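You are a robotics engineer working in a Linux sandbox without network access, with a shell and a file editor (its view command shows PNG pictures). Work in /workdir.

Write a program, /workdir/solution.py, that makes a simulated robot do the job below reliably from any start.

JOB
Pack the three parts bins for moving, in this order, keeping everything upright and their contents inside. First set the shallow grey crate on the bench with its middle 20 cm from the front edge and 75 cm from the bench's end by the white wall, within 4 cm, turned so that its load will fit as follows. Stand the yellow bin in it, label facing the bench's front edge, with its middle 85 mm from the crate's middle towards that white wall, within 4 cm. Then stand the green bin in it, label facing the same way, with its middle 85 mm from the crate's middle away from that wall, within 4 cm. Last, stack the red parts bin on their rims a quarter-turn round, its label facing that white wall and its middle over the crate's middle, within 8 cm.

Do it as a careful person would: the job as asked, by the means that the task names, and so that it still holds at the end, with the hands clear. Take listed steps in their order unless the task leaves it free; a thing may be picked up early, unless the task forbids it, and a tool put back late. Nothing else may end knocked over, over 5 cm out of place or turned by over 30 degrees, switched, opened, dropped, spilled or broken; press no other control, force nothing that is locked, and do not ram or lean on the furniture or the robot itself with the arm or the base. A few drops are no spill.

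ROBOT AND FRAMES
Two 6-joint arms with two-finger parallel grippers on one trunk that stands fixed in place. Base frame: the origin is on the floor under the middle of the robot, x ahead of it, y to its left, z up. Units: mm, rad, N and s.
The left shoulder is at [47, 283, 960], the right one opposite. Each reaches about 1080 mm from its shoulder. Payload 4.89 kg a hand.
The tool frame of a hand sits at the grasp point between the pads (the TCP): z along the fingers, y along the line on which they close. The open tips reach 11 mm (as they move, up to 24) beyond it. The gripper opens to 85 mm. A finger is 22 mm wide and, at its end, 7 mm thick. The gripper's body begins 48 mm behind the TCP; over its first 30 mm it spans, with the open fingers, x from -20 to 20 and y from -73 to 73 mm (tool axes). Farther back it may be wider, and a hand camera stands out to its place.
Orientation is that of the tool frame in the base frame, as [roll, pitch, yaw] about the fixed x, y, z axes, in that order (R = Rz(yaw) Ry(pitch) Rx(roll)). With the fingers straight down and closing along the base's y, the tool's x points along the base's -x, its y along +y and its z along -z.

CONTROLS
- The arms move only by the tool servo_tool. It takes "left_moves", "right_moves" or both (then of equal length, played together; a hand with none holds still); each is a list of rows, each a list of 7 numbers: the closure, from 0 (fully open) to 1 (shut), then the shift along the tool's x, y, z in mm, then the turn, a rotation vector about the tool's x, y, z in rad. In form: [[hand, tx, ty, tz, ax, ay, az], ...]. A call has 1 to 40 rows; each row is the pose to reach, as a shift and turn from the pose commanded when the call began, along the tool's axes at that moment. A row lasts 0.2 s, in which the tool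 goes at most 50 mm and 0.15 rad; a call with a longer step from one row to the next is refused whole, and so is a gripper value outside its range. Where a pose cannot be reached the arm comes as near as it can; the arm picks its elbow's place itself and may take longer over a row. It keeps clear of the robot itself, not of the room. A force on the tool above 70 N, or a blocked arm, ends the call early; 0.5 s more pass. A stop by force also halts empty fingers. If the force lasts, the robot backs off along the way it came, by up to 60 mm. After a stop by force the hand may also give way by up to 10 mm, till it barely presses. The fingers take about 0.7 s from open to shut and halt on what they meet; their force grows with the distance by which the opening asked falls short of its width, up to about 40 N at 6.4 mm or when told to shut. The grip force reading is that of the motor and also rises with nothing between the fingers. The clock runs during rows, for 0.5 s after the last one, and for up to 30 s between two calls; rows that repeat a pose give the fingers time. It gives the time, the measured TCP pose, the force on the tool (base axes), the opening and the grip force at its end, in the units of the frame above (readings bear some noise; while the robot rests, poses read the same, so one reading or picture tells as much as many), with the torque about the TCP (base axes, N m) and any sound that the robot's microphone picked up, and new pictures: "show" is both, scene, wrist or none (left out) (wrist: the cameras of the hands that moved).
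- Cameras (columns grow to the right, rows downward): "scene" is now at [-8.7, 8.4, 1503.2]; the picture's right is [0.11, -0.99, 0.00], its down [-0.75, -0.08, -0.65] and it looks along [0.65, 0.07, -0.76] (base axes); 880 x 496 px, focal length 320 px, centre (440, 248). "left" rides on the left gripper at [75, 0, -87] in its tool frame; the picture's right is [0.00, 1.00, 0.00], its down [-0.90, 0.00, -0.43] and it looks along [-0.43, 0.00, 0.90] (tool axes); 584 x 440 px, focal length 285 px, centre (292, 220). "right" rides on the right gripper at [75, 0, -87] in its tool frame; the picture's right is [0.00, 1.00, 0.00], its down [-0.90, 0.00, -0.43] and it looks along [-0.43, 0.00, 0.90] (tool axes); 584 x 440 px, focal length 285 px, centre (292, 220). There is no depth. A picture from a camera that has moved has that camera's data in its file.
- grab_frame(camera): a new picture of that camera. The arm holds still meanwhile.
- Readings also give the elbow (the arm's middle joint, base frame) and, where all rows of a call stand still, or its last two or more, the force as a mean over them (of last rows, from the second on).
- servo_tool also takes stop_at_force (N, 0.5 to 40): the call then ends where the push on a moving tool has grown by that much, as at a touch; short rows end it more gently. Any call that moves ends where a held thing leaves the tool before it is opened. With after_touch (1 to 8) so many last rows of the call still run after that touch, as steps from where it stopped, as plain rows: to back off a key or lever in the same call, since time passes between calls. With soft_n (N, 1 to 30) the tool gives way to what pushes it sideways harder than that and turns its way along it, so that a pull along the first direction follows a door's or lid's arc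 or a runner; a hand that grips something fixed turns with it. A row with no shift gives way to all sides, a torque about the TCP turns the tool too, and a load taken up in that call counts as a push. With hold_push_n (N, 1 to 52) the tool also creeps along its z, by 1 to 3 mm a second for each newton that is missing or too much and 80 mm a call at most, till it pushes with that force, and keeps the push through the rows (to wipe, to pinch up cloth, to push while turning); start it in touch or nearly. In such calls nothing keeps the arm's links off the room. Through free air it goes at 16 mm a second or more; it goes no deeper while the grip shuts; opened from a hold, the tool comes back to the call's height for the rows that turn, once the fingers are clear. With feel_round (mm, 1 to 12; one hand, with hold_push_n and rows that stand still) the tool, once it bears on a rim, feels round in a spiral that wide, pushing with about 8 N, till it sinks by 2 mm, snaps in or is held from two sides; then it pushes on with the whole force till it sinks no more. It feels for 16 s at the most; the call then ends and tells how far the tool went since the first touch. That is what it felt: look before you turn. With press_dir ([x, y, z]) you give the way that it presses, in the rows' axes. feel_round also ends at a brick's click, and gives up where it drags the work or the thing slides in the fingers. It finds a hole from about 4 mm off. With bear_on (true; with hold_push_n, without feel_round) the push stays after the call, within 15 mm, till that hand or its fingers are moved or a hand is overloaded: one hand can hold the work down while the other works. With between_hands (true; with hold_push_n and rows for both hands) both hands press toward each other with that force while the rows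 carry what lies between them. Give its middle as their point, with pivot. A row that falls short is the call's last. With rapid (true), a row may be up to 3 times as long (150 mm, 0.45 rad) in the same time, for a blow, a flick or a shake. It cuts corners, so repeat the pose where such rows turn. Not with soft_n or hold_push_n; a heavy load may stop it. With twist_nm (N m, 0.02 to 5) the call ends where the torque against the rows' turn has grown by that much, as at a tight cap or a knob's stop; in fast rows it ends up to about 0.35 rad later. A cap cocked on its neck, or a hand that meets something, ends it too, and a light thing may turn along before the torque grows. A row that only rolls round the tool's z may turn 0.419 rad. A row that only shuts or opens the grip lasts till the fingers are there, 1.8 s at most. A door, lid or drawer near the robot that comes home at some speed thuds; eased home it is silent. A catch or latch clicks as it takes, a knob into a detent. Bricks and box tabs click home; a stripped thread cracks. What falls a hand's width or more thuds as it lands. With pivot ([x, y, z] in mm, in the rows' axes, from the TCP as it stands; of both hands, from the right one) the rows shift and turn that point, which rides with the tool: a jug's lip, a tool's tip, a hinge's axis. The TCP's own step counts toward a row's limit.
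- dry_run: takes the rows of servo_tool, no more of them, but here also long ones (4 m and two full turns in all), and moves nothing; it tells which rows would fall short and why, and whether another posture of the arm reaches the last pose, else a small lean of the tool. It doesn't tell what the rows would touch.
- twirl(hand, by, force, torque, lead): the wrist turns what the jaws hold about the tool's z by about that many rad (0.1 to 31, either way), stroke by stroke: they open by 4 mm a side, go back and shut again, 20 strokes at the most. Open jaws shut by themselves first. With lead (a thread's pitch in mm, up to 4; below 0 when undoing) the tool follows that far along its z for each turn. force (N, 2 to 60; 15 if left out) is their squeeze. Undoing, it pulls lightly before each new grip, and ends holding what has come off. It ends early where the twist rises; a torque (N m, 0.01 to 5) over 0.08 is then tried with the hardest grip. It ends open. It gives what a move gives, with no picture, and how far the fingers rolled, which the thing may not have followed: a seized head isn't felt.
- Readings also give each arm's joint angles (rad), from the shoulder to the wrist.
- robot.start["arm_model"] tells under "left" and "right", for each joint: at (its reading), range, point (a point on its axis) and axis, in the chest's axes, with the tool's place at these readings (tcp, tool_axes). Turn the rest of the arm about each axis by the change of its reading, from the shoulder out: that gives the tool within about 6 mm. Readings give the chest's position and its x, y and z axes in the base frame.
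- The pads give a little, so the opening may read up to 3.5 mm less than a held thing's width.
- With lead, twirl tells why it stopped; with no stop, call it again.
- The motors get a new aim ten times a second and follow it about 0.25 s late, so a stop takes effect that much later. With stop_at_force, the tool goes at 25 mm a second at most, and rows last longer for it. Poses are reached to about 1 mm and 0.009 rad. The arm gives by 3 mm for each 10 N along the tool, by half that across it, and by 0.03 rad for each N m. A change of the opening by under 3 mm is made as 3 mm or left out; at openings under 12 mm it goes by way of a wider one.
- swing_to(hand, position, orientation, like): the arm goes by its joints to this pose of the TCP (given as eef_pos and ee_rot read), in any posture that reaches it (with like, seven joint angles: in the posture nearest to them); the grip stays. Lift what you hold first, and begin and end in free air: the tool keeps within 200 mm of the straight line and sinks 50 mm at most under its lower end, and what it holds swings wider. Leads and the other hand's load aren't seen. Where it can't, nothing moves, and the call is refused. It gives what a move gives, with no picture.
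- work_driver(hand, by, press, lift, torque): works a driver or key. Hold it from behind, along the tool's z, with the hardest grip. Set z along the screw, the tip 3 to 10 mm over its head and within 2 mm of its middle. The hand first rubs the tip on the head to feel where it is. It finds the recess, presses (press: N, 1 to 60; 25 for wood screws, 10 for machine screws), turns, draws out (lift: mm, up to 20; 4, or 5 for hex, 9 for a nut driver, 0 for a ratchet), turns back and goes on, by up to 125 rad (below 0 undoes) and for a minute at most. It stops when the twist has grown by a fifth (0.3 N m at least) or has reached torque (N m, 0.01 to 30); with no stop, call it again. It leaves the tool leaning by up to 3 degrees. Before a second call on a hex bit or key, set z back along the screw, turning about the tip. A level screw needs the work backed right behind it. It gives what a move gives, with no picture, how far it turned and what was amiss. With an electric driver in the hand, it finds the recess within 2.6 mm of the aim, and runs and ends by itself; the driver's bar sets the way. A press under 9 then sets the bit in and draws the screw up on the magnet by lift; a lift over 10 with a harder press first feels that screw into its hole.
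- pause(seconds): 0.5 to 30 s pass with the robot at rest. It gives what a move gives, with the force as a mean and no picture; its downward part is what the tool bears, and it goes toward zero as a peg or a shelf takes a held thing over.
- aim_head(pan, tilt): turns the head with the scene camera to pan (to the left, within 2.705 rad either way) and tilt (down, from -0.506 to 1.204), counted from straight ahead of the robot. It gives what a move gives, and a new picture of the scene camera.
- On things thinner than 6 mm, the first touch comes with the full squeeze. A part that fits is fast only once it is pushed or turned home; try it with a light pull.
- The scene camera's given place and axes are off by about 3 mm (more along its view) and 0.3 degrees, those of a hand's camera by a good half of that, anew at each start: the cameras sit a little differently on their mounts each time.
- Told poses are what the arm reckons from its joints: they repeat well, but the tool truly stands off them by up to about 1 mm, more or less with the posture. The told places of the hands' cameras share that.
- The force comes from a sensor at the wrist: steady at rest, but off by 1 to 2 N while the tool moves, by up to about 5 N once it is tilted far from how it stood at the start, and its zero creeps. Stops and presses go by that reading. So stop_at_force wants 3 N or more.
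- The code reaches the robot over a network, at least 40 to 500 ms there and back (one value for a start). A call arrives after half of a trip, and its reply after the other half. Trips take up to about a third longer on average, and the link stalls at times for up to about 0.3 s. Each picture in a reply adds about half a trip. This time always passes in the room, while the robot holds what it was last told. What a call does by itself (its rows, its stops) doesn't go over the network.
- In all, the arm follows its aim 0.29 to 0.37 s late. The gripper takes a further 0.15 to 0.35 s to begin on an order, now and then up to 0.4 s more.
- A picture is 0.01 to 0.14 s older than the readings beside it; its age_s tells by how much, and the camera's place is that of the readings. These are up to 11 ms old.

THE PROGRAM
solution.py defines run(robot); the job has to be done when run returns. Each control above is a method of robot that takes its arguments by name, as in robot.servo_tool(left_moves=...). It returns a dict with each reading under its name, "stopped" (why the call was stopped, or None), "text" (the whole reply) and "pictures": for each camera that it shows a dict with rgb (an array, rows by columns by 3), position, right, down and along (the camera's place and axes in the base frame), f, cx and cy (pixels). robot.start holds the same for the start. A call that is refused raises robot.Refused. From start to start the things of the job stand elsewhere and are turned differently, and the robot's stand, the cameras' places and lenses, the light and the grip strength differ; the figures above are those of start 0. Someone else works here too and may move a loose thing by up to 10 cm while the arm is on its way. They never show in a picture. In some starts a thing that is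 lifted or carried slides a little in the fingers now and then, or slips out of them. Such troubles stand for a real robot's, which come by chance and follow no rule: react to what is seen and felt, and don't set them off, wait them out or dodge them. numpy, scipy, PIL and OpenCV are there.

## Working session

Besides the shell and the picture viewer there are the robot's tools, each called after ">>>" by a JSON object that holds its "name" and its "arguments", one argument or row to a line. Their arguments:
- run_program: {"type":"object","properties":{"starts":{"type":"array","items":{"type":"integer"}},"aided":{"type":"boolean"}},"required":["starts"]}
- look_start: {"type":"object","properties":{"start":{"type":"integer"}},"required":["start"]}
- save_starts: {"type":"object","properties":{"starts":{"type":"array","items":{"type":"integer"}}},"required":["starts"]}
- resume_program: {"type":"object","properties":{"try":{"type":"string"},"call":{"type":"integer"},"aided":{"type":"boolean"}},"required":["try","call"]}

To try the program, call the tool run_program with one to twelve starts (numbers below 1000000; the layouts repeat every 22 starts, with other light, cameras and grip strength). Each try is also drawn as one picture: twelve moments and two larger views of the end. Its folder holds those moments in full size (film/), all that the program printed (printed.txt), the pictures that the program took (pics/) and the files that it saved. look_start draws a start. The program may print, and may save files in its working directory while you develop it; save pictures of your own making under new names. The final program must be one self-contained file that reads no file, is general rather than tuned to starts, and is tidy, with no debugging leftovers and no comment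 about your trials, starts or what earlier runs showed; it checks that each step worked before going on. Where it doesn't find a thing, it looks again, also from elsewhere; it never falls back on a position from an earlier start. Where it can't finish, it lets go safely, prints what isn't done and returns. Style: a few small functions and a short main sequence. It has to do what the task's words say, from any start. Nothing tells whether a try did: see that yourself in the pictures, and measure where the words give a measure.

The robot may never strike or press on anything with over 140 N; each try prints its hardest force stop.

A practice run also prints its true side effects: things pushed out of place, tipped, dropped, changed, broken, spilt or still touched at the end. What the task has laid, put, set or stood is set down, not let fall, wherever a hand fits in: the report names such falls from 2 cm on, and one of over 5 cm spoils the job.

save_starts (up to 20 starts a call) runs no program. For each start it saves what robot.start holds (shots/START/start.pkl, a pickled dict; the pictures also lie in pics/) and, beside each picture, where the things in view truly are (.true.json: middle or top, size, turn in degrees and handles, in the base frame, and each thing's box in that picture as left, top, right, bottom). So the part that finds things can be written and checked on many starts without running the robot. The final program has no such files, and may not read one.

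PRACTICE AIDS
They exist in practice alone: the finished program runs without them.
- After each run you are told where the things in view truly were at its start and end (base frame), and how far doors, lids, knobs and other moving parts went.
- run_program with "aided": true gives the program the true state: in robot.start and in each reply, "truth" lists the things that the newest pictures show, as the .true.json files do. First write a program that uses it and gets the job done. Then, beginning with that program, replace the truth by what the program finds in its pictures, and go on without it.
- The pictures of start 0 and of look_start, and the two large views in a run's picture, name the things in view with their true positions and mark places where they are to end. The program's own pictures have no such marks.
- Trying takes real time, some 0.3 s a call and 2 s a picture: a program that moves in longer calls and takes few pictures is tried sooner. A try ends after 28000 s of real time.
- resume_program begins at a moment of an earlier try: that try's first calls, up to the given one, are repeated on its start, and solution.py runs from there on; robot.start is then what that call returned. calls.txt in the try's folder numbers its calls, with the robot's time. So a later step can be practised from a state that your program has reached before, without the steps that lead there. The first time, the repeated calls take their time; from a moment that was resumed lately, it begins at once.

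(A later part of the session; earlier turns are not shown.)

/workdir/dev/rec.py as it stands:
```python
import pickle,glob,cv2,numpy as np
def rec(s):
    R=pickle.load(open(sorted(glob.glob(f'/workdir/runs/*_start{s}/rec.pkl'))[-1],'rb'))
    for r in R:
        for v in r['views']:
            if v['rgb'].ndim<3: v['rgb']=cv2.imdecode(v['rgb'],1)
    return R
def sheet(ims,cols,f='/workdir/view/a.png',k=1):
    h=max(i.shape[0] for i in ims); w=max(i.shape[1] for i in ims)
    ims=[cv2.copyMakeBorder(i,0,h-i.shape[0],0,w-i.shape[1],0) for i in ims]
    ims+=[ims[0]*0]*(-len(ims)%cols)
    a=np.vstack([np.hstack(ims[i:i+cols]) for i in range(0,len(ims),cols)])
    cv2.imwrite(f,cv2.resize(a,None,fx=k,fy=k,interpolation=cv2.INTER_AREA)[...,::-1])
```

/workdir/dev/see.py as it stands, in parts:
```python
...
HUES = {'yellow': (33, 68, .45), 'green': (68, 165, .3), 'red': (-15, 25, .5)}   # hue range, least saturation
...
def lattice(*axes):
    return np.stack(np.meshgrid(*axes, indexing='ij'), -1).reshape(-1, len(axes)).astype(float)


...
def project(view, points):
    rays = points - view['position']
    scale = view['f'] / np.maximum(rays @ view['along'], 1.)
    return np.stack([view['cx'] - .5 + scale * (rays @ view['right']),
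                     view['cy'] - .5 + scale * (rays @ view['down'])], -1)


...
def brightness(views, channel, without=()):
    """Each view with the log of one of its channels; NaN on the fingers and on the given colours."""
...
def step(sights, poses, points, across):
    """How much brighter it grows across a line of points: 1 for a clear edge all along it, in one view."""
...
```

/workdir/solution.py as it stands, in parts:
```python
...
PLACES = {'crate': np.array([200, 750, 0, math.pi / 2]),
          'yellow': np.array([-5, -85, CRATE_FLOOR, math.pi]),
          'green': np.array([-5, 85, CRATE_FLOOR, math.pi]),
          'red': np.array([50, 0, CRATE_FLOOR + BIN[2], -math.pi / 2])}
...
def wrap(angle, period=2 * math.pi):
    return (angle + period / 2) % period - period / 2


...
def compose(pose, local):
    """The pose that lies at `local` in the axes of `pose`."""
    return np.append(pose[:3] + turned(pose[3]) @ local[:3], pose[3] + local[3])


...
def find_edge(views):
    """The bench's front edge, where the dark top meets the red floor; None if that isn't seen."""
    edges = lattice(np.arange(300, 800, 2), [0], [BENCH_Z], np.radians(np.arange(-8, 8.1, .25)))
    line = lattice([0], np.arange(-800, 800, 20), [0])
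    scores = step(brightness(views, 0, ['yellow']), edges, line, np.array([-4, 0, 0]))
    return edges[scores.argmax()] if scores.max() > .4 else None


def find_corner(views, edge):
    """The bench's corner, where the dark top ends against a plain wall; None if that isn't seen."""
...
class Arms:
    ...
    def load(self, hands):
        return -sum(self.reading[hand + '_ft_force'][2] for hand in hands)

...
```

>>> {"name": "run_program", "arguments": {
  "starts": [96,97,98,99,100,101,102,103,104,105,106]
}}

```text
start 96: the program ran to its end; ended at 203 s after 109 calls; force stops 0; side effects: none; picture: runs/013_start96/film.png
truly, at the start (base frame, mm): shallow crate middle [665.0, 180.0, 911.0], turned -90.0 degrees; finishing end top [750.0, 50.0, 850.0], turned -90.0 degrees; parts bin middle [590.0, -350.0, 912.0], turned -90.0 degrees; parts bin middle [567.0, 579.0, 912.0], turned -123.0 degrees; parts bin middle [548.0, -575.0, 912.0], turned -42.0 degrees; bolt middle [524.0, -358.0, 863.0], turned -82.0 degrees; bolt middle [590.0, -350.0, 863.0], turned -90.0 degrees
truly, at the end (base frame, mm): shallow crate middle [648.0, 2.0, 911.0], turned 0.0 degrees; finishing end top [750.0, 50.0, 850.0], turned -90.0 degrees; parts bin middle [641.0, -84.0, 917.0], turned -89.0 degrees; parts bin middle [644.0, 86.0, 917.0], turned -90.0 degrees; parts bin middle [697.0, -1.0, 1042.0], turned 0.0 degrees
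truly, parts that move: top drawer unit drawer slides from 0 (shut) to 375 (open) mm: 0 at the start, 0 to 0 on the way, 0 at the end; blow gun trigger turns from 0 (shut) to 12 (open) degrees: -0 at the start, -0 to -0 on the way, -0 at the end

start 97: the program ran to its end; ended at 195 s after 108 calls; force stops 0; side effects: none; picture: runs/013_start97/film.png
truly, at the start (base frame, mm): shallow crate middle [765.0, 180.0, 911.0], turned -90.0 degrees; finishing end top [850.0, 50.0, 850.0], turned -90.0 degrees; parts bin middle [690.0, -350.0, 912.0], turned -90.0 degrees; parts bin middle [710.0, 498.0, 912.0], turned 169.0 degrees; parts bin middle [677.0, -562.0, 912.0], turned -94.0 degrees; bolt middle [624.0, -358.0, 863.0], turned -82.0 degrees; bolt middle [690.0, -350.0, 863.0], turned -90.0 degrees; bolt middle [756.0, -342.0, 863.0], turned -98.0 degrees
truly, at the end (base frame, mm): shallow crate middle [747.0, 4.0, 911.0], turned 0.0 degrees; finishing end top [850.0, 50.0, 850.0], turned -90.0 degrees; parts bin middle [740.0, -79.0, 917.0], turned -89.0 degrees; parts bin middle [746.0, 92.0, 917.0], turned -90.0 degrees; parts bin middle [796.0, 3.0, 1042.0], turned 1.0 degrees
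truly, parts that move: top drawer unit drawer slides from 0 (shut) to 375 (open) mm: 0 at the start, 0 to 0 on the way, 0 at the end; blow gun trigger turns from 0 (shut) to 12 (open) degrees: -0 at the start, -0 to -0 on the way, -0 at the end

start 98: the program ran to its end; ended at 249 s after 114 calls; force stops 0; side effects: none; picture: runs/013_start98/film.png
truly, at the start (base frame, mm): shallow crate middle [715.0, 180.0, 911.0], turned -90.0 degrees; finishing end top [800.0, 50.0, 850.0], turned -90.0 degrees; parts bin middle [606.0, -350.0, 912.0], turned -126.0 degrees; parts bin middle [587.0, 488.0, 912.0], turned -87.0 degrees; parts bin middle [618.0, -576.0, 912.0], turned 88.0 degrees; bolt middle [548.0, -318.0, 863.0], turned -118.0 degrees
truly, at the end (base frame, mm): shallow crate middle [699.0, -3.0, 911.0], turned 0.0 degrees; finishing end top [800.0, 50.0, 850.0], turned -90.0 degrees; parts bin middle [679.0, -89.0, 917.0], turned -90.0 degrees; parts bin middle [690.0, 85.0, 917.0], turned -89.0 degrees; parts bin middle [748.0, 3.0, 1042.0], turned 0.0 degrees
truly, parts that move: top drawer unit drawer slides from 0 (shut) to 375 (open) mm: 0 at the start, 0 to 0 on the way, 0 at the end; blow gun trigger turns from 0 (shut) to 12 (open) degrees: -0 at the start, -0 to -0 on the way, -0 at the end

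start 99: the program ran to its end; ended at 202 s after 108 calls; force stops 0; side effects: none; picture: runs/013_start99/film.png
truly, at the start (base frame, mm): shallow crate middle [715.0, 230.0, 911.0], turned -90.0 degrees; finishing end top [800.0, 100.0, 850.0], turned -90.0 degrees; parts bin middle [640.0, -300.0, 912.0], turned -90.0 degrees; parts bin middle [632.0, 568.0, 912.0], turned -2.0 degrees; parts bin middle [610.0, -541.0, 912.0], turned -45.0 degrees; bolt middle [574.0, -308.0, 863.0], turned -82.0 degrees; bolt middle [640.0, -300.0, 863.0], turned -90.0 degrees; bolt middle [706.0, -292.0, 863.0], turned -98.0 degrees
truly, at the end (base frame, mm): shallow crate middle [697.0, 40.0, 911.0], turned 0.0 degrees; finishing end top [800.0, 100.0, 850.0], turned -90.0 degrees; parts bin middle [693.0, -46.0, 917.0], turned -90.0 degrees; parts bin middle [694.0, 124.0, 917.0], turned -90.0 degrees; parts bin middle [748.0, 39.0, 1042.0], turned 0.0 degrees
truly, parts that move: top drawer unit drawer slides from 0 (shut) to 375 (open) mm: 0 at the start, 0 to 0 on the way, 0 at the end

start 100: the program ran to its end; ended at 193 s after 108 calls; force stops 0; side effects: none; picture: runs/013_start100/film.png
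truly, at the start (base frame, mm): shallow crate middle [765.0, 180.0, 911.0], turned -90.0 degrees; finishing end top [850.0, 50.0, 850.0], turned -90.0 degrees; parts bin middle [664.0, -341.0, 912.0], turned 72.0 degrees; parts bin middle [646.0, 580.0, 912.0], turned -106.0 degrees; parts bin middle [639.0, -603.0, 912.0], turned 14.0 degrees
truly, at the end (base frame, mm): shallow crate middle [749.0, -3.0, 911.0], turned 1.0 degrees; finishing end top [850.0, 50.0, 850.0], turned -90.0 degrees; parts bin middle [750.0, -90.0, 917.0], turned -90.0 degrees; parts bin middle [738.0, 83.0, 917.0], turned -90.0 degrees; parts bin middle [800.0, -1.0, 1042.0], turned 0.0 degrees
truly, parts that move: top drawer unit drawer slides from 0 (shut) to 375 (open) mm: 0 at the start, 0 to 0 on the way, 0 at the end; blow gun trigger turns from 0 (shut) to 12 (open) degrees: -0 at the start, -0 to -0 on the way, -0 at the end

start 101: the program ran to its end; ended at 192 s after 111 calls; force stops 0; side effects: none; picture: runs/013_start101/film.png
truly, at the start (base frame, mm): shallow crate middle [765.0, 230.0, 911.0], turned -90.0 degrees; finishing end top [850.0, 100.0, 850.0], turned -90.0 degrees; parts bin middle [662.0, -288.0, 912.0], turned -91.0 degrees; parts bin middle [651.0, 614.0, 912.0], turned 121.0 degrees; parts bin middle [672.0, -522.0, 912.0], turned -66.0 degrees
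truly, at the end (base frame, mm): shallow crate middle [746.0, 55.0, 911.0], turned 0.0 degrees; finishing end top [850.0, 100.0, 850.0], turned -90.0 degrees; parts bin middle [740.0, -30.0, 917.0], turned -91.0 degrees; parts bin middle [747.0, 141.0, 917.0], turned -90.0 degrees; parts bin middle [798.0, 54.0, 1042.0], turned -1.0 degrees
truly, parts that move: top drawer unit drawer slides from 0 (shut) to 375 (open) mm: 0 at the start, 0 to 0 on the way, 0 at the end; blow gun trigger turns from 0 (shut) to 12 (open) degrees: -0 at the start, -0 to -0 on the way, -0 at the end

start 102: the program ran to its end; ended at 202 s after 110 calls; force stops 0; side effects: none; picture: runs/013_start102/film.png
truly, at the start (base frame, mm): shallow crate middle [665.0, 230.0, 911.0], turned -90.0 degrees; finishing end top [750.0, 100.0, 850.0], turned -90.0 degrees; parts bin middle [590.0, -300.0, 912.0], turned -90.0 degrees; parts bin middle [548.0, 668.0, 912.0], turned 120.0 degrees; parts bin middle [542.0, -483.0, 912.0], turned 93.0 degrees; bolt middle [524.0, -308.0, 863.0], turned -82.0 degrees; bolt middle [590.0, -300.0, 863.0], turned -90.0 degrees; bolt middle [656.0, -292.0, 863.0], turned -98.0 degrees
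truly, at the end (base frame, mm): shallow crate middle [650.0, 43.0, 911.0], turned 0.0 degrees; finishing end top [750.0, 100.0, 850.0], turned -90.0 degrees; parts bin middle [643.0, -43.0, 917.0], turned -90.0 degrees; parts bin middle [647.0, 128.0, 917.0], turned -90.0 degrees; parts bin middle [699.0, 48.0, 1042.0], turned 0.0 degrees
truly, parts that move: top drawer unit drawer slides from 0 (shut) to 375 (open) mm: 0 at the start, 0 to 0 on the way, 0 at the end; blow gun trigger turns from 0 (shut) to 12 (open) degrees: -0 at the start, -0 to -0 on the way, -0 at the end

start 103: the program ran to its end; ended at 210 s after 108 calls; force stops 0; side effects: none; picture: runs/013_start103/film.png
truly, at the start (base frame, mm): shallow crate middle [715.0, 230.0, 911.0], turned -90.0 degrees; finishing end top [800.0, 100.0, 850.0], turned -90.0 degrees; parts bin middle [640.0, -300.0, 912.0], turned -90.0 degrees; parts bin middle [616.0, 576.0, 912.0], turned -80.0 degrees; parts bin middle [602.0, -581.0, 912.0], turned -36.0 degrees; bolt middle [574.0, -308.0, 863.0], turned -82.0 degrees; bolt middle [640.0, -300.0, 863.0], turned -90.0 degrees
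truly, at the end (base frame, mm): shallow crate middle [697.0, 28.0, 911.0], turned 0.0 degrees; finishing end top [800.0, 100.0, 850.0], turned -90.0 degrees; parts bin middle [693.0, -59.0, 917.0], turned -90.0 degrees; parts bin middle [690.0, 114.0, 917.0], turned -90.0 degrees; parts bin middle [747.0, 27.0, 1042.0], turned 0.0 degrees
truly, parts that move: top drawer unit drawer slides from 0 (shut) to 375 (open) mm: 0 at the start, 0 to 0 on the way, 0 at the end; blow gun trigger turns from 0 (shut) to 12 (open) degrees: -0 at the start, -0 to -0 on the way, -0 at the end

start 104: the program ran to its end; ended at 200 s after 110 calls; force stops 0; side effects: none; picture: runs/013_start104/film.png
truly, at the start (base frame, mm): shallow crate middle [665.0, 280.0, 911.0], turned -90.0 degrees; finishing end top [750.0, 150.0, 850.0], turned -90.0 degrees; parts bin middle [559.0, -303.0, 912.0], turned 94.0 degrees; parts bin middle [563.0, 693.0, 912.0], turned 65.0 degrees; parts bin middle [618.0, -521.0, 912.0], turned -87.0 degrees
truly, at the end (base frame, mm): shallow crate middle [646.0, 95.0, 911.0], turned 0.0 degrees; finishing end top [750.0, 150.0, 850.0], turned -90.0 degrees; parts bin middle [642.0, 12.0, 917.0], turned -90.0 degrees; parts bin middle [644.0, 183.0, 917.0], turned -90.0 degrees; parts bin middle [695.0, 93.0, 1042.0], turned 0.0 degrees
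truly, parts that move: top drawer unit drawer slides from 0 (shut) to 375 (open) mm: 0 at the start, 0 to 0 on the way, 0 at the end

start 105: the program ran to its end; ended at 212 s after 125 calls; force stops 0; side effects: none; picture: runs/013_start105/film.png
truly, at the start (base frame, mm): shallow crate middle [715.0, 230.0, 911.0], turned -90.0 degrees; finishing end top [800.0, 100.0, 850.0], turned -90.0 degrees; parts bin middle [640.0, -300.0, 912.0], turned -90.0 degrees; parts bin middle [618.0, 560.0, 912.0], turned -120.0 degrees; parts bin middle [595.0, -588.0, 912.0], turned 41.0 degrees; bolt middle [574.0, -308.0, 863.0], turned -82.0 degrees; bolt middle [640.0, -300.0, 863.0], turned -90.0 degrees
truly, at the end (base frame, mm): shallow crate middle [697.0, 46.0, 911.0], turned -180.0 degrees; finishing end top [800.0, 100.0, 850.0], turned -90.0 degrees; parts bin middle [689.0, -39.0, 917.0], turned -90.0 degrees; parts bin middle [690.0, 130.0, 917.0], turned -90.0 degrees; parts bin middle [745.0, 50.0, 1042.0], turned 0.0 degrees
truly, parts that move: top drawer unit drawer slides from 0 (shut) to 375 (open) mm: 0 at the start, 0 to 0 on the way, 0 at the end; blow gun trigger turns from 0 (shut) to 12 (open) degrees: -0 at the start, -0 to -0 on the way, -0 at the end

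start 106: the program ran to its end; ended at 213 s after 109 calls; force stops 0; side effects: none; picture: runs/013_start106/film.png
truly, at the start (base frame, mm): shallow crate middle [715.0, 230.0, 911.0], turned -90.0 degrees; finishing end top [800.0, 100.0, 850.0], turned -90.0 degrees; parts bin middle [640.0, -300.0, 912.0], turned -90.0 degrees; parts bin middle [641.0, 538.0, 912.0], turned -86.0 degrees; parts bin middle [636.0, -573.0, 912.0], turned 175.0 degrees; bolt middle [574.0, -308.0, 863.0], turned -82.0 degrees; bolt middle [640.0, -300.0, 863.0], turned -90.0 degrees
truly, at the end (base frame, mm): shallow crate middle [697.0, 44.0, 911.0], turned 0.0 degrees; finishing end top [800.0, 100.0, 850.0], turned -90.0 degrees; parts bin middle [691.0, -36.0, 917.0], turned -90.0 degrees; parts bin middle [691.0, 135.0, 917.0], turned -90.0 degrees; parts bin middle [748.0, 48.0, 1042.0], turned 0.0 degrees
truly, parts that move: top drawer unit drawer slides from 0 (shut) to 375 (open) mm: 0 at the start, 0 to 0 on the way, 0 at the end; blow gun trigger turns from 0 (shut) to 12 (open) degrees: -0 at the start, -0 to -0 on the way, -0 at the end
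```

View /workdir/runs/013_start103/film.png

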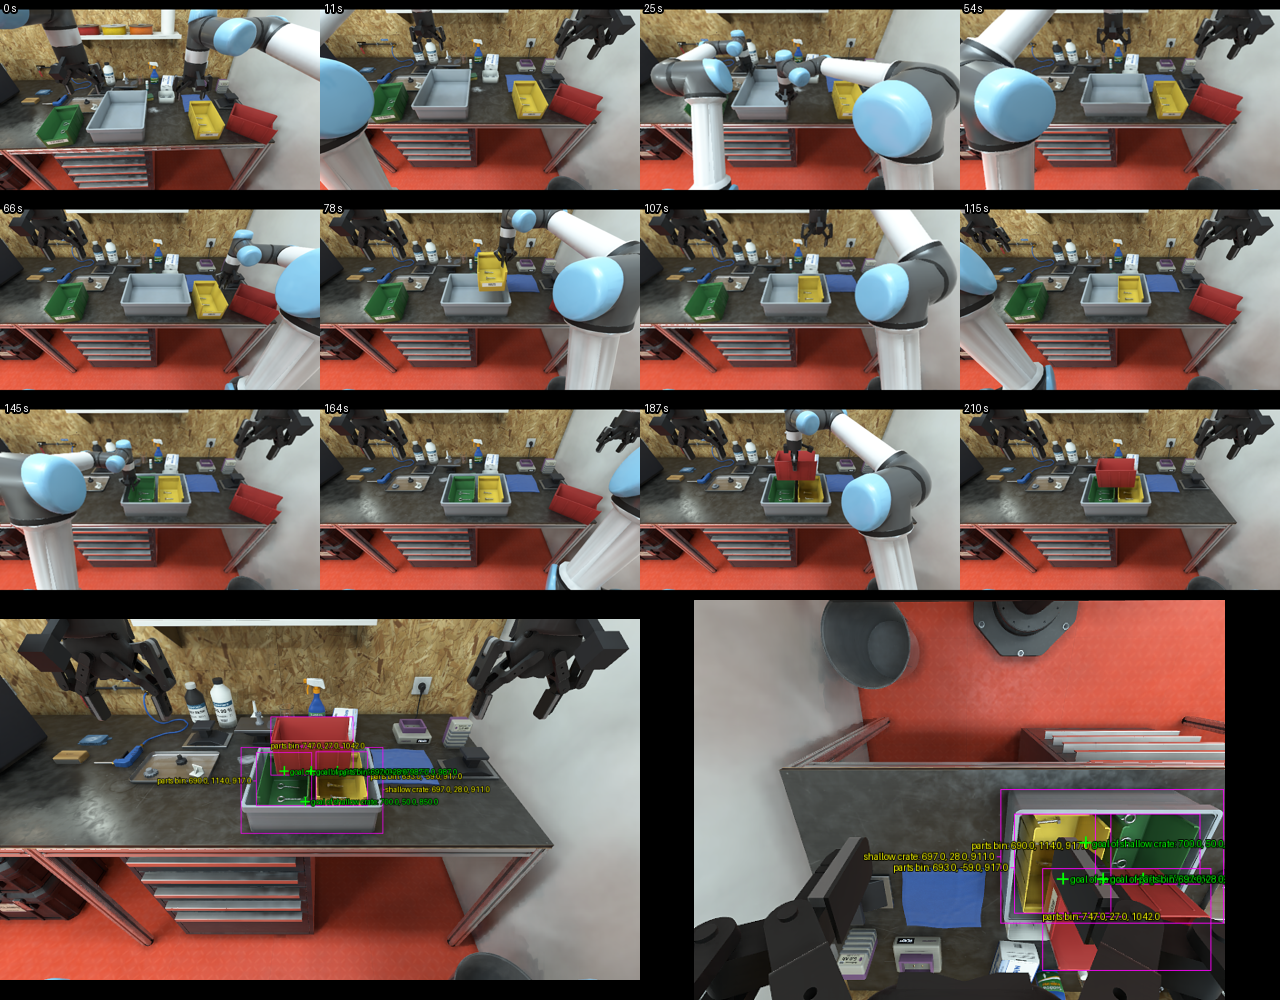

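```bash
cd /workdir; ls runs/013_start103 runs/013_start103/pics | head -40; cat runs/013_start103/printed.txt; cat runs/013_start103/pics/$(ls runs/013_start103/pics | grep json | head -1); head -20 runs/013_start103/calls.txt | cut -c1-160
```

```text
runs/013_start103:
calls.txt
film
film.png
pics
printed.txt
solution.py

runs/013_start103/pics:
000_left.json
000_left.png
000_right.json
000_right.png
000_scene.json
000_scene.png
002_scene.json
002_scene.png
003_scene.json
003_scene.png
004_left.json
004_left.png
005_right.json
005_right.png
008_scene.json
008_scene.png
009_left.json
009_left.png
013_scene.json
013_scene.png
014_left.json
014_left.png
015_right.json
015_right.png
033_scene.json
033_scene.png
034_left.json
034_left.png
038_scene.json
038_scene.png
039_right.json
{"position": [332.5, 243.4, 1367.4], "right": [0.0001, 1.0, -0.0009], "down": [0.9024, 0.0003, 0.4309], "along": [0.4309, -0.0009, -0.9024], "f": 285.2, "cx": 292.0, "cy": 220.0, "age_s": 0.108}1 2.0 s servo_tool
2 3.3 s aim_head
3 3.7 s grab_frame
4 4.1 s grab_frame
5 4.4 s grab_frame
6 10.3 s servo_tool
7 10.6 s grab_frame
8 11.0 s grab_frame
9 16.7 s servo_tool
10 18.5 s servo_tool
11 18.8 s grab_frame
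12 19.1 s grab_frame
13 19.5 s grab_frame
14 23.5 s servo_tool
15 25.2 s servo_tool
16 26.8 s servo_tool
17 31.6 s servo_tool
18 35.5 s servo_tool
19 36.6 s servo_tool
20 39.3 s servo_tool
```

```bash
cd /workdir/dev; cat > t_k.py <<'E'
import sys,glob,json,os,re; sys.path.insert(0,'/workdir')
from solution import *
np.set_printoptions(precision=1,suppress=True)
def pic(f):
    j=json.load(open(f[:-4]+'.json')); v={k:np.array(x) if isinstance(x,list) else x for k,x in j.items()}
    v['rgb']=cv2.imread(f)[...,::-1].copy(); v['opening']=None if 'scene' in f else 85.
    return v
def survey_views(d):
    return [pic(f'{d}/pics/{n}.png') for n in ('003_scene','004_left','005_right')]
if __name__=='__main__':
  for d in sorted(glob.glob('/workdir/runs/01[0-9]_*'),key=lambda d:d):
    if not os.path.exists(d+'/pics/005_right.png'): continue
    V=survey_views(d); e=find_edge(V[1:]); c=find_corner(V,e); 
    w=lambda c: 'None' if c is None else '%.0f %.0f'%(wrap(c[0]+0,50),wrap(c[1],50))
    g=compose(c,PLACES['crate'])
    print(d.split('/')[-1],'edge %.0f %.2f'%(e[0],np.degrees(e[3])),'| corner',w(c),'| goal',w(g),'| scene',w(find_corner(V[:1],e)),'| right',w(find_corner(V[2:],e)))
E
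python t_k.py
```

```text
010_start88 edge 498 -0.25 | corner -5 2 | goal -2 1 | scene -5 -2 | right -5 4Traceback (most recent call last):
  File "/workdir/dev/t_k.py", line 15, in <module>
    g=compose(c,PLACES['crate'])
  File "/workdir/solution.py", line 51, in compose
    return np.append(pose[:3] + turned(pose[3]) @ local[:3], pose[3] + local[3])
                     ~~~~^^^^
TypeError: 'NoneType' object is not subscriptable
```

```bash
cd /workdir/dev; sed -i "s/    g=compose(c,PLACES\['crate'\])/    g=None if c is None else compose(c,PLACES['crate'])/" t_k.py; python t_k.py
```

```text
010_start88 edge 498 -0.25 | corner -5 2 | goal -2 1 | scene -5 -2 | right -5 4
010_start89 edge 546 -0.25 | corner None | goal None | scene -7 -14 | right None
010_start90 edge 548 0.00 | corner -2 -6 | goal -2 -6 | scene -2 -8 | right None
010_start91 edge 498 0.00 | corner -2 -2 | goal -2 -2 | scene -2 -4 | right -2 2
010_start92 edge 496 0.00 | corner -4 0 | goal -4 0 | scene -4 0 | right None
010_start93 edge 544 0.00 | corner None | goal None | scene None | right None
010_start94 edge 448 0.00 | corner -2 -2 | goal -2 -2 | scene -2 -2 | right None
010_start95 edge 446 -0.25 | corner -7 4 | goal -4 3 | scene -7 4 | right None
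011_start88 edge 498 -0.25 | corner -5 2 | goal -2 1 | scene -5 -4 | right -5 4
011_start89 edge 546 -0.25 | corner None | goal None | scene -7 -14 | right None
011_start90 edge 548 0.00 | corner -2 -6 | goal -2 -6 | scene -2 -8 | right None
012_start91 edge 498 0.00 | corner -2 -2 | goal -2 -2 | scene -2 -4 | right -2 0
012_start92 edge 496 0.00 | corner -4 0 | goal -4 0 | scene -4 0 | right None
012_start93 edge 544 0.00 | corner None | goal None | scene None | right None
012_start94 edge 450 -0.25 | corner -3 0 | goal 0 -1 | scene -3 0 | right None
013_start100 edge 548 0.00 | corner -2 0 | goal -2 0 | scene -2 0 | right None
013_start101 edge 546 0.00 | corner -4 4 | goal -4 4 | scene -4 4 | right None
013_start102 edge 450 0.00 | corner 0 -4 | goal 0 -4 | scene 0 -8 | right 0 0
013_start103 edge 496 -0.25 | corner -7 -18 | goal -4 -19 | scene -7 -14 | right None
013_start104 edge 446 0.00 | corner -4 -2 | goal -4 -2 | scene -4 -10 | right None
013_start105 edge 496 0.25 | corner -1 -6 | goal -4 -5 | scene -1 -6 | right None
013_start106 edge 496 0.00 | corner -4 -2 | goal -4 -2 | scene -4 -4 | right None
013_start96 edge 448 0.25 | corner 1 4 | goal -2 5 | scene 1 8 | right 1 -2
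013_start97 edge 546 0.00 | corner -4 4 | goal -4 4 | scene -4 2 | right -4 4
013_start98 edge 498 0.00 | corner None | goal None | scene -2 6 | right None
013_start99 edge 496 0.00 | corner -4 -4 | goal -4 -4 | scene -4 -6 | right None
```

```bash
cd /workdir/dev; cat > t_k2.py <<'E'
from t_k import *
def refine(view,corner):
    sights,line=brightness([view],2,HUES),lattice(np.arange(5,650,5),[0],[0])
    cs=np.array([compose(corner,np.array([0,y,0,0])) for y in range(-40,41)])
    s=step(sights,cs,line,np.array([0,-5,0])); return cs[s.argmax()],s.max(),s[np.abs(np.arange(81)-s.argmax())>14].max()
for d in sorted(glob.glob('/workdir/runs/0*_start*'),key=lambda d:d):
    if d.split('/')[-1][:3] not in ('009','010','013') or not os.path.exists(d+'/pics/005_right.png'): continue
    V=survey_views(d); e=find_edge(V[1:]); c=find_corner(V,e)
    if c is None: c=find_corner(V[:1],e)
    if c is None: c=np.array([e[0],-700,850,e[3]])
    out=[]
    for f in sorted(glob.glob(d+'/pics/*_right.png')):
        v=pic(f)
        if v['position'][1]<-430 and v['position'][2]>1300:
            r,s,rv=refine(v,c); out.append('[y %.0f: %.0f s %.2f/%.2f]'%(v['position'][1],wrap(r[1],50),s,rv))
    print(d.split('/')[-1],'%.0f'%wrap(c[1],50),*out[:3])
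E
python t_k2.py
```

```text
009_start71 -2 [y -572: -22 s 0.35/0.31]
009_start76 4 [y -573: -1 s 0.31/0.28]
009_start77 2 [y -541: -24 s 0.31/0.31]
009_start78 2 [y -604: -25 s 0.40/0.26]
009_start79 -4 [y -524: -4 s 0.33/0.24]
009_start80 2 [y -483: -3 s 0.25/0.21]
009_start81 -10 [y -459: -2 s 0.33/0.21] [y -577: 0 s 0.35/0.34]
009_start82 2 [y -519: 23 s 0.34/0.20]
009_start83 2 [y -568: 16 s 0.36/0.32]
009_start84 6 [y -564: 18 s 0.26/0.22]
009_start85 0 [y -520: -1 s 0.36/0.26]
009_start86 0 [y -459: -14 s 0.09/0.04] [y -609: -15 s 0.25/0.08]
010_start88 2 [y -503: 0 s 0.33/0.23] [y -504: 2 s 0.35/0.23]
010_start89 -14 [y -460: 2 s 0.12/0.04] [y -613: 9 s 0.33/0.32] [y -621: 6 s 0.34/0.32]
010_start90 -6 [y -520: -5 s 0.41/0.23] [y -524: -5 s 0.37/0.23]
010_start91 -2 [y -480: -2 s 0.22/0.17] [y -469: -1 s 0.20/0.16]
010_start92 0 [y -609: -21 s 0.33/0.30] [y -599: -24 s 0.33/0.24]
010_start93 0 [y -461: 4 s 0.36/0.19] [y -574: 14 s 0.31/0.24] [y -573: 17 s 0.31/0.22]
010_start94 -2 [y -572: 19 s 0.37/0.25] [y -572: 14 s 0.38/0.29]
010_start95 4 [y -550: 22 s 0.34/0.29] [y -534: -2 s 0.36/0.30]
013_start100 0 [y -603: 19 s 0.37/0.26]
013_start101 4 [y -521: -4 s 0.31/0.25]
013_start102 -4 [y -485: -2 s 0.29/0.21]
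013_start103 -18 [y -584: 18 s 0.36/0.34]
013_start104 -2 [y -521: 11 s 0.30/0.27]
013_start105 -6 [y -577: 12 s 0.34/0.30]
013_start106 -2 [y -573: 8 s 0.33/0.32]
013_start96 4 [y -570: -6 s 0.32/0.28]
013_start97 4 [y -560: -1 s 0.32/0.23]
013_start98 6 [y -460: -5 s 0.15/0.04] [y -575: -6 s 0.38/0.24]
013_start99 -4 [y -542: 23 s 0.35/0.29]
```

```bash
cd /workdir/dev; cat > t_k3.py <<'E'
from t_k import *
from rec import sheet
ims=[]
for n,y0 in (('013_start103',-700),('010_start89',-750)):
    d='/workdir/runs/'+n
    V=survey_views(d); e=find_edge(V[1:])
    vs=[V[0],V[2]]+[v for v in map(pic,sorted(glob.glob(d+'/pics/*_right.png'))) if v['position'][1]<-530 and v['position'][2]>1300][:1]
    for v in vs:
        im=v['rgb'].copy(); K=2; im=cv2.resize(im,None,fx=K,fy=K,interpolation=cv2.INTER_CUBIC)
        for p in project(v,lattice(np.arange(e[0]+2,e[0]+700,40),[y0],[850])): cv2.circle(im,tuple(np.int32((p+.5)*K)),2,(0,255,255),-1)
        c=np.int32(project(v,np.array([e[0]+250,y0,850.]))*K); x0=int(np.clip(c[0]-210,0,im.shape[1]-420)); y1=int(np.clip(c[1]-250,0,im.shape[0]-500))
        ims.append(im[y1:y1+500,x0:x0+420])
sheet(ims,3)
E
python t_k3.py
```

```text
(no output)
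```

View /workdir/view/a.png

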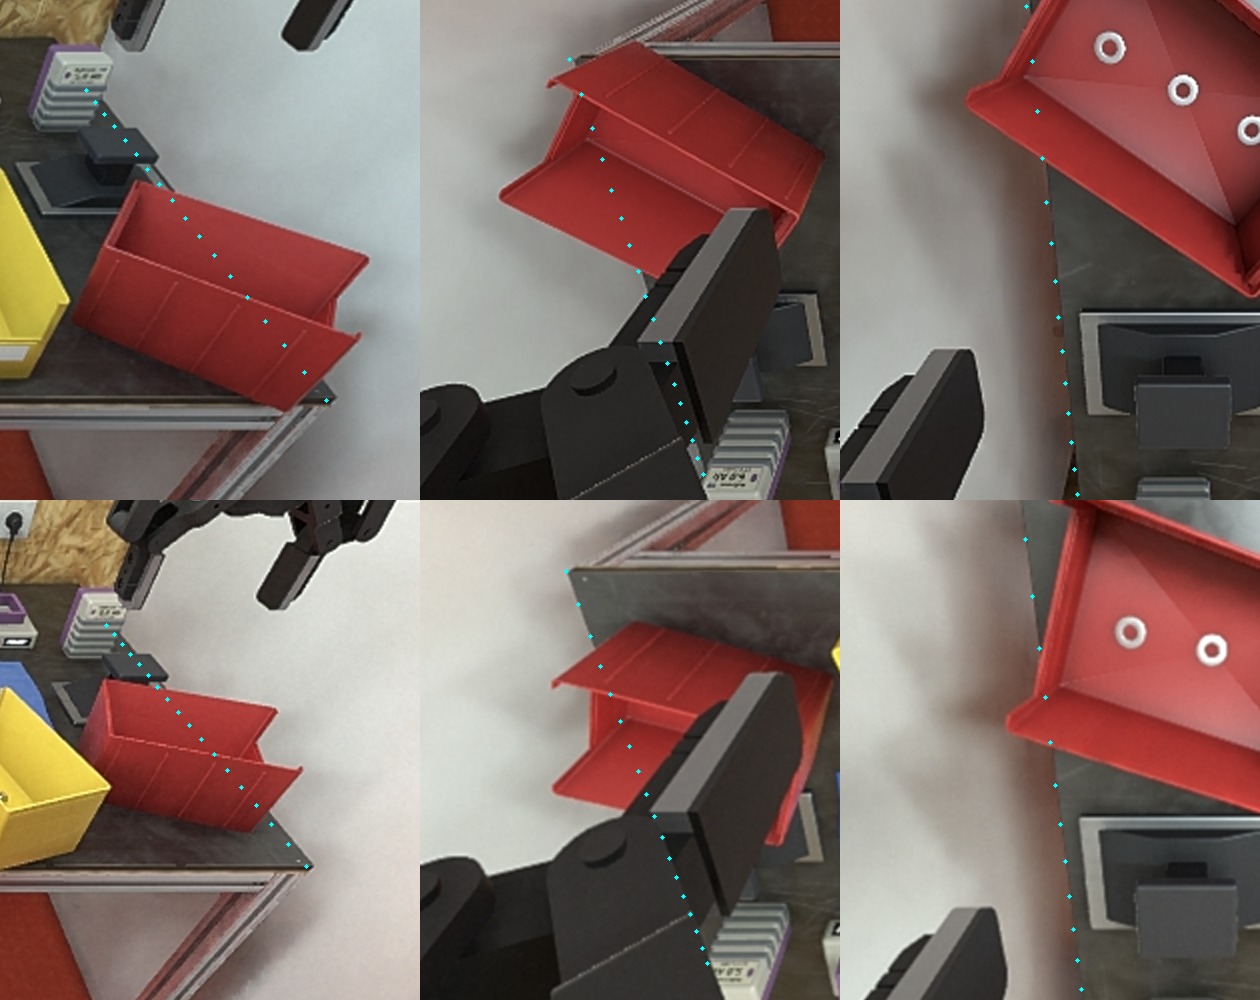

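View /workdir/runs/013_start105/film.png

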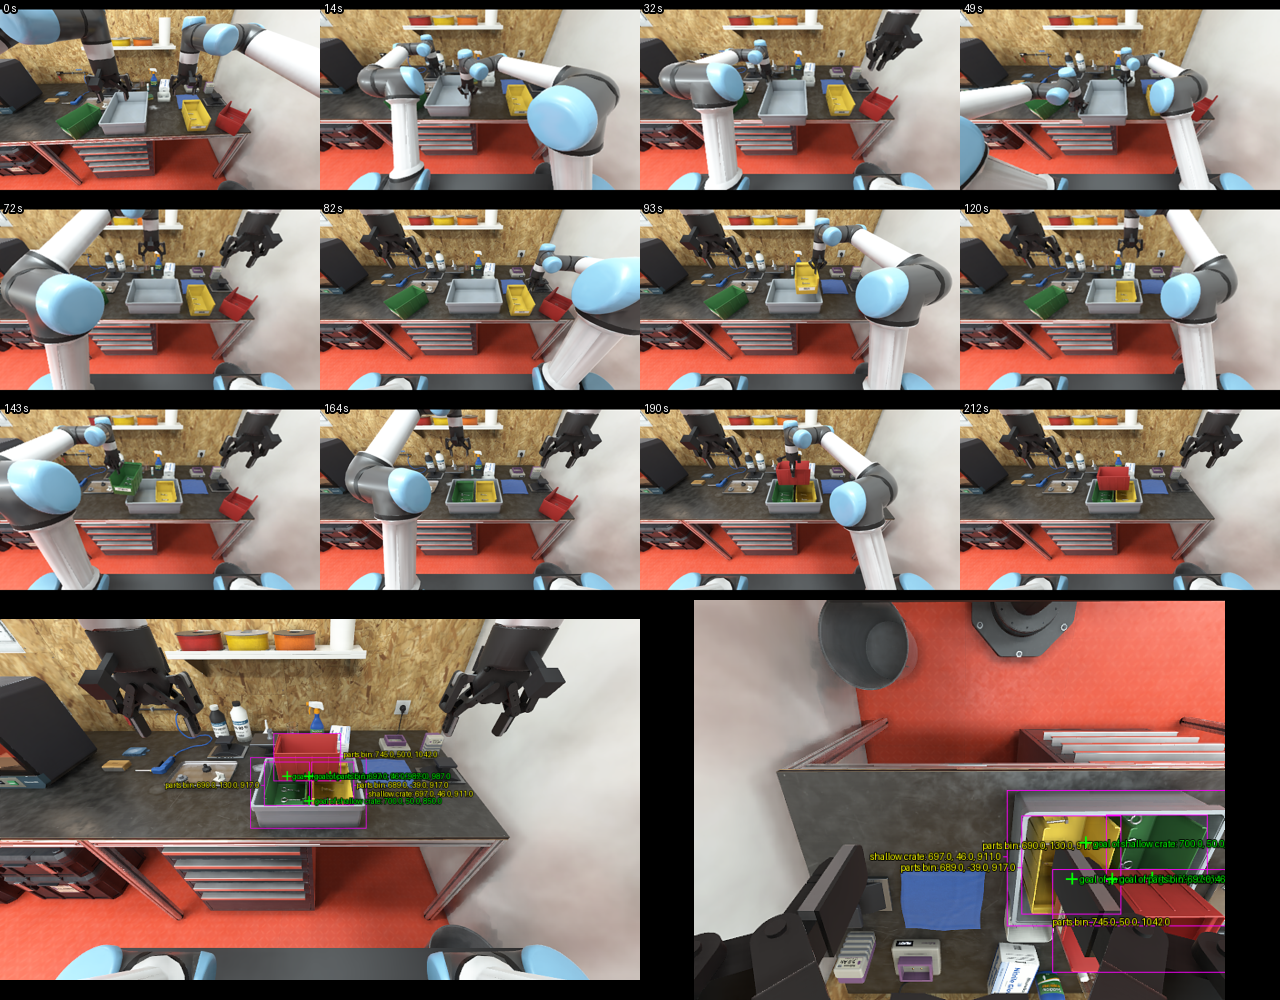

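```bash
cd /workdir; cat runs/013_start105/calls.txt | awk '{printf "%s:%s%s ", $1,$2,substr($4,1,1)}' | cut -c1-1500; echo; ls runs/013_start105/pics/*.png | xargs -n1 basename | tr '\n' ' '; echo;  ls runs/013_start106/pics/*.png | xargs -n1 basename | tr '\n' ' '
```

```text
1:1.7s 2:2.9a 3:3.0g 4:3.2g 5:3.3g 6:8.0s 7:8.1g 8:8.2g 9:12.7s 10:14.4s 11:14.5g 12:14.7g 13:14.8g 14:18.6s 15:20.0s 16:21.5s 17:23.6s 18:26.1s 19:27.6s 20:29.1s 21:32.2s 22:34.6s 23:36.5s 24:36.6g 25:36.7g 26:41.5s 27:43.4s 28:43.5g 29:43.6g 30:43.7g 31:47.5s 32:49.1s 33:50.6s 34:55.3s 35:56.9s 36:58.3s 37:60.6s 38:61.9s 39:63.4s 40:66.8s 41:70.2s 42:72.1s 43:72.2g 44:72.3g 45:75.5s 46:77.6s 47:77.7g 48:77.8g 49:80.3s 50:82.3s 51:82.4g 52:82.6g 53:86.1s 54:87.5s 55:89.2s 56:93.3s 57:93.4g 58:93.5g 59:95.2s 60:103.2s 61:104.5s 62:106.1s 63:109.4s 64:111.9s 65:113.7s 66:113.7g 67:113.9g 68:117.0s 69:119.8s 70:119.8g 71:120.0g 72:123.0s 73:125.7s 74:125.8g 75:125.9g 76:128.6s 77:130.9s 78:131.0g 79:131.1g 80:134.6s 81:136.2s 82:137.7s 83:142.6s 84:144.1s 85:144.2g 86:144.3g 87:145.9s 88:154.2s 89:155.6s 90:157.1s 91:159.6s 92:161.3s 93:161.4g 94:161.5g 95:163.7s 96:163.8g 97:163.9g 98:166.7s 99:169.5s 100:169.5g 101:169.7g 102:172.7s 103:174.4s 104:174.5g 105:174.6g 106:178.5s 107:180.0s 108:181.5s 109:186.3s 110:189.6s 111:189.7g 112:189.8g 113:191.4s 114:194.7s 115:196.4s 116:198.2s 117:201.5s 118:204.0s 119:205.8s 120:205.8g 121:206.0g 122:207.9s 123:208.0g 124:208.1g 125:211.6s 

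000_left.png 000_right.png 000_scene.png 002_scene.png 003_scene.png 004_left.png 005_right.png 007_scene.png 008_left.png 012_scene.png 013_left.png 014_right.png 028_scene.png 029_left.png 033_scene.png 034_left.png 035_right.png 053_scene.png 054_left.png 058_scene.png 059_right.png 062_scene.png 063_right.png 070_scene.png 071_right.png 081_scene.png 082_left.png 086_scene.png 087_right.png 090_scene.png 091_left.png 094_scene.png 095_left.png 102_scene.png 103_left.png 111_scene.png 112_left.png 114_scene.png 115_left.png 118_scene.png 119_right.png 122_scene.png 123_right.png 130_scene.png 131_right.png 140_scene.png 141_left.png 143_scene.png 144_left.png 
000_left.png 000_right.png 000_scene.png 002_scene.png 003_scene.png 004_left.png 005_right.png 008_scene.png 009_left.png 013_scene.png 014_left.png 015_right.png 033_scene.png 034_left.png 038_scene.png 039_right.png 043_scene.png 044_right.png 051_scene.png 052_right.png 063_scene.png 064_left.png 068_scene.png 069_right.png 073_scene.png 074_left.png 077_scene.png 078_left.png 085_scene.png 086_left.png 095_scene.png 096_left.png 098_scene.png 099_left.png 102_scene.png 103_right.png 106_scene.png 107_right.png 115_scene.png 116_right.png 125_scene.png 126_left.png 128_scene.png 129_left.png 
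```

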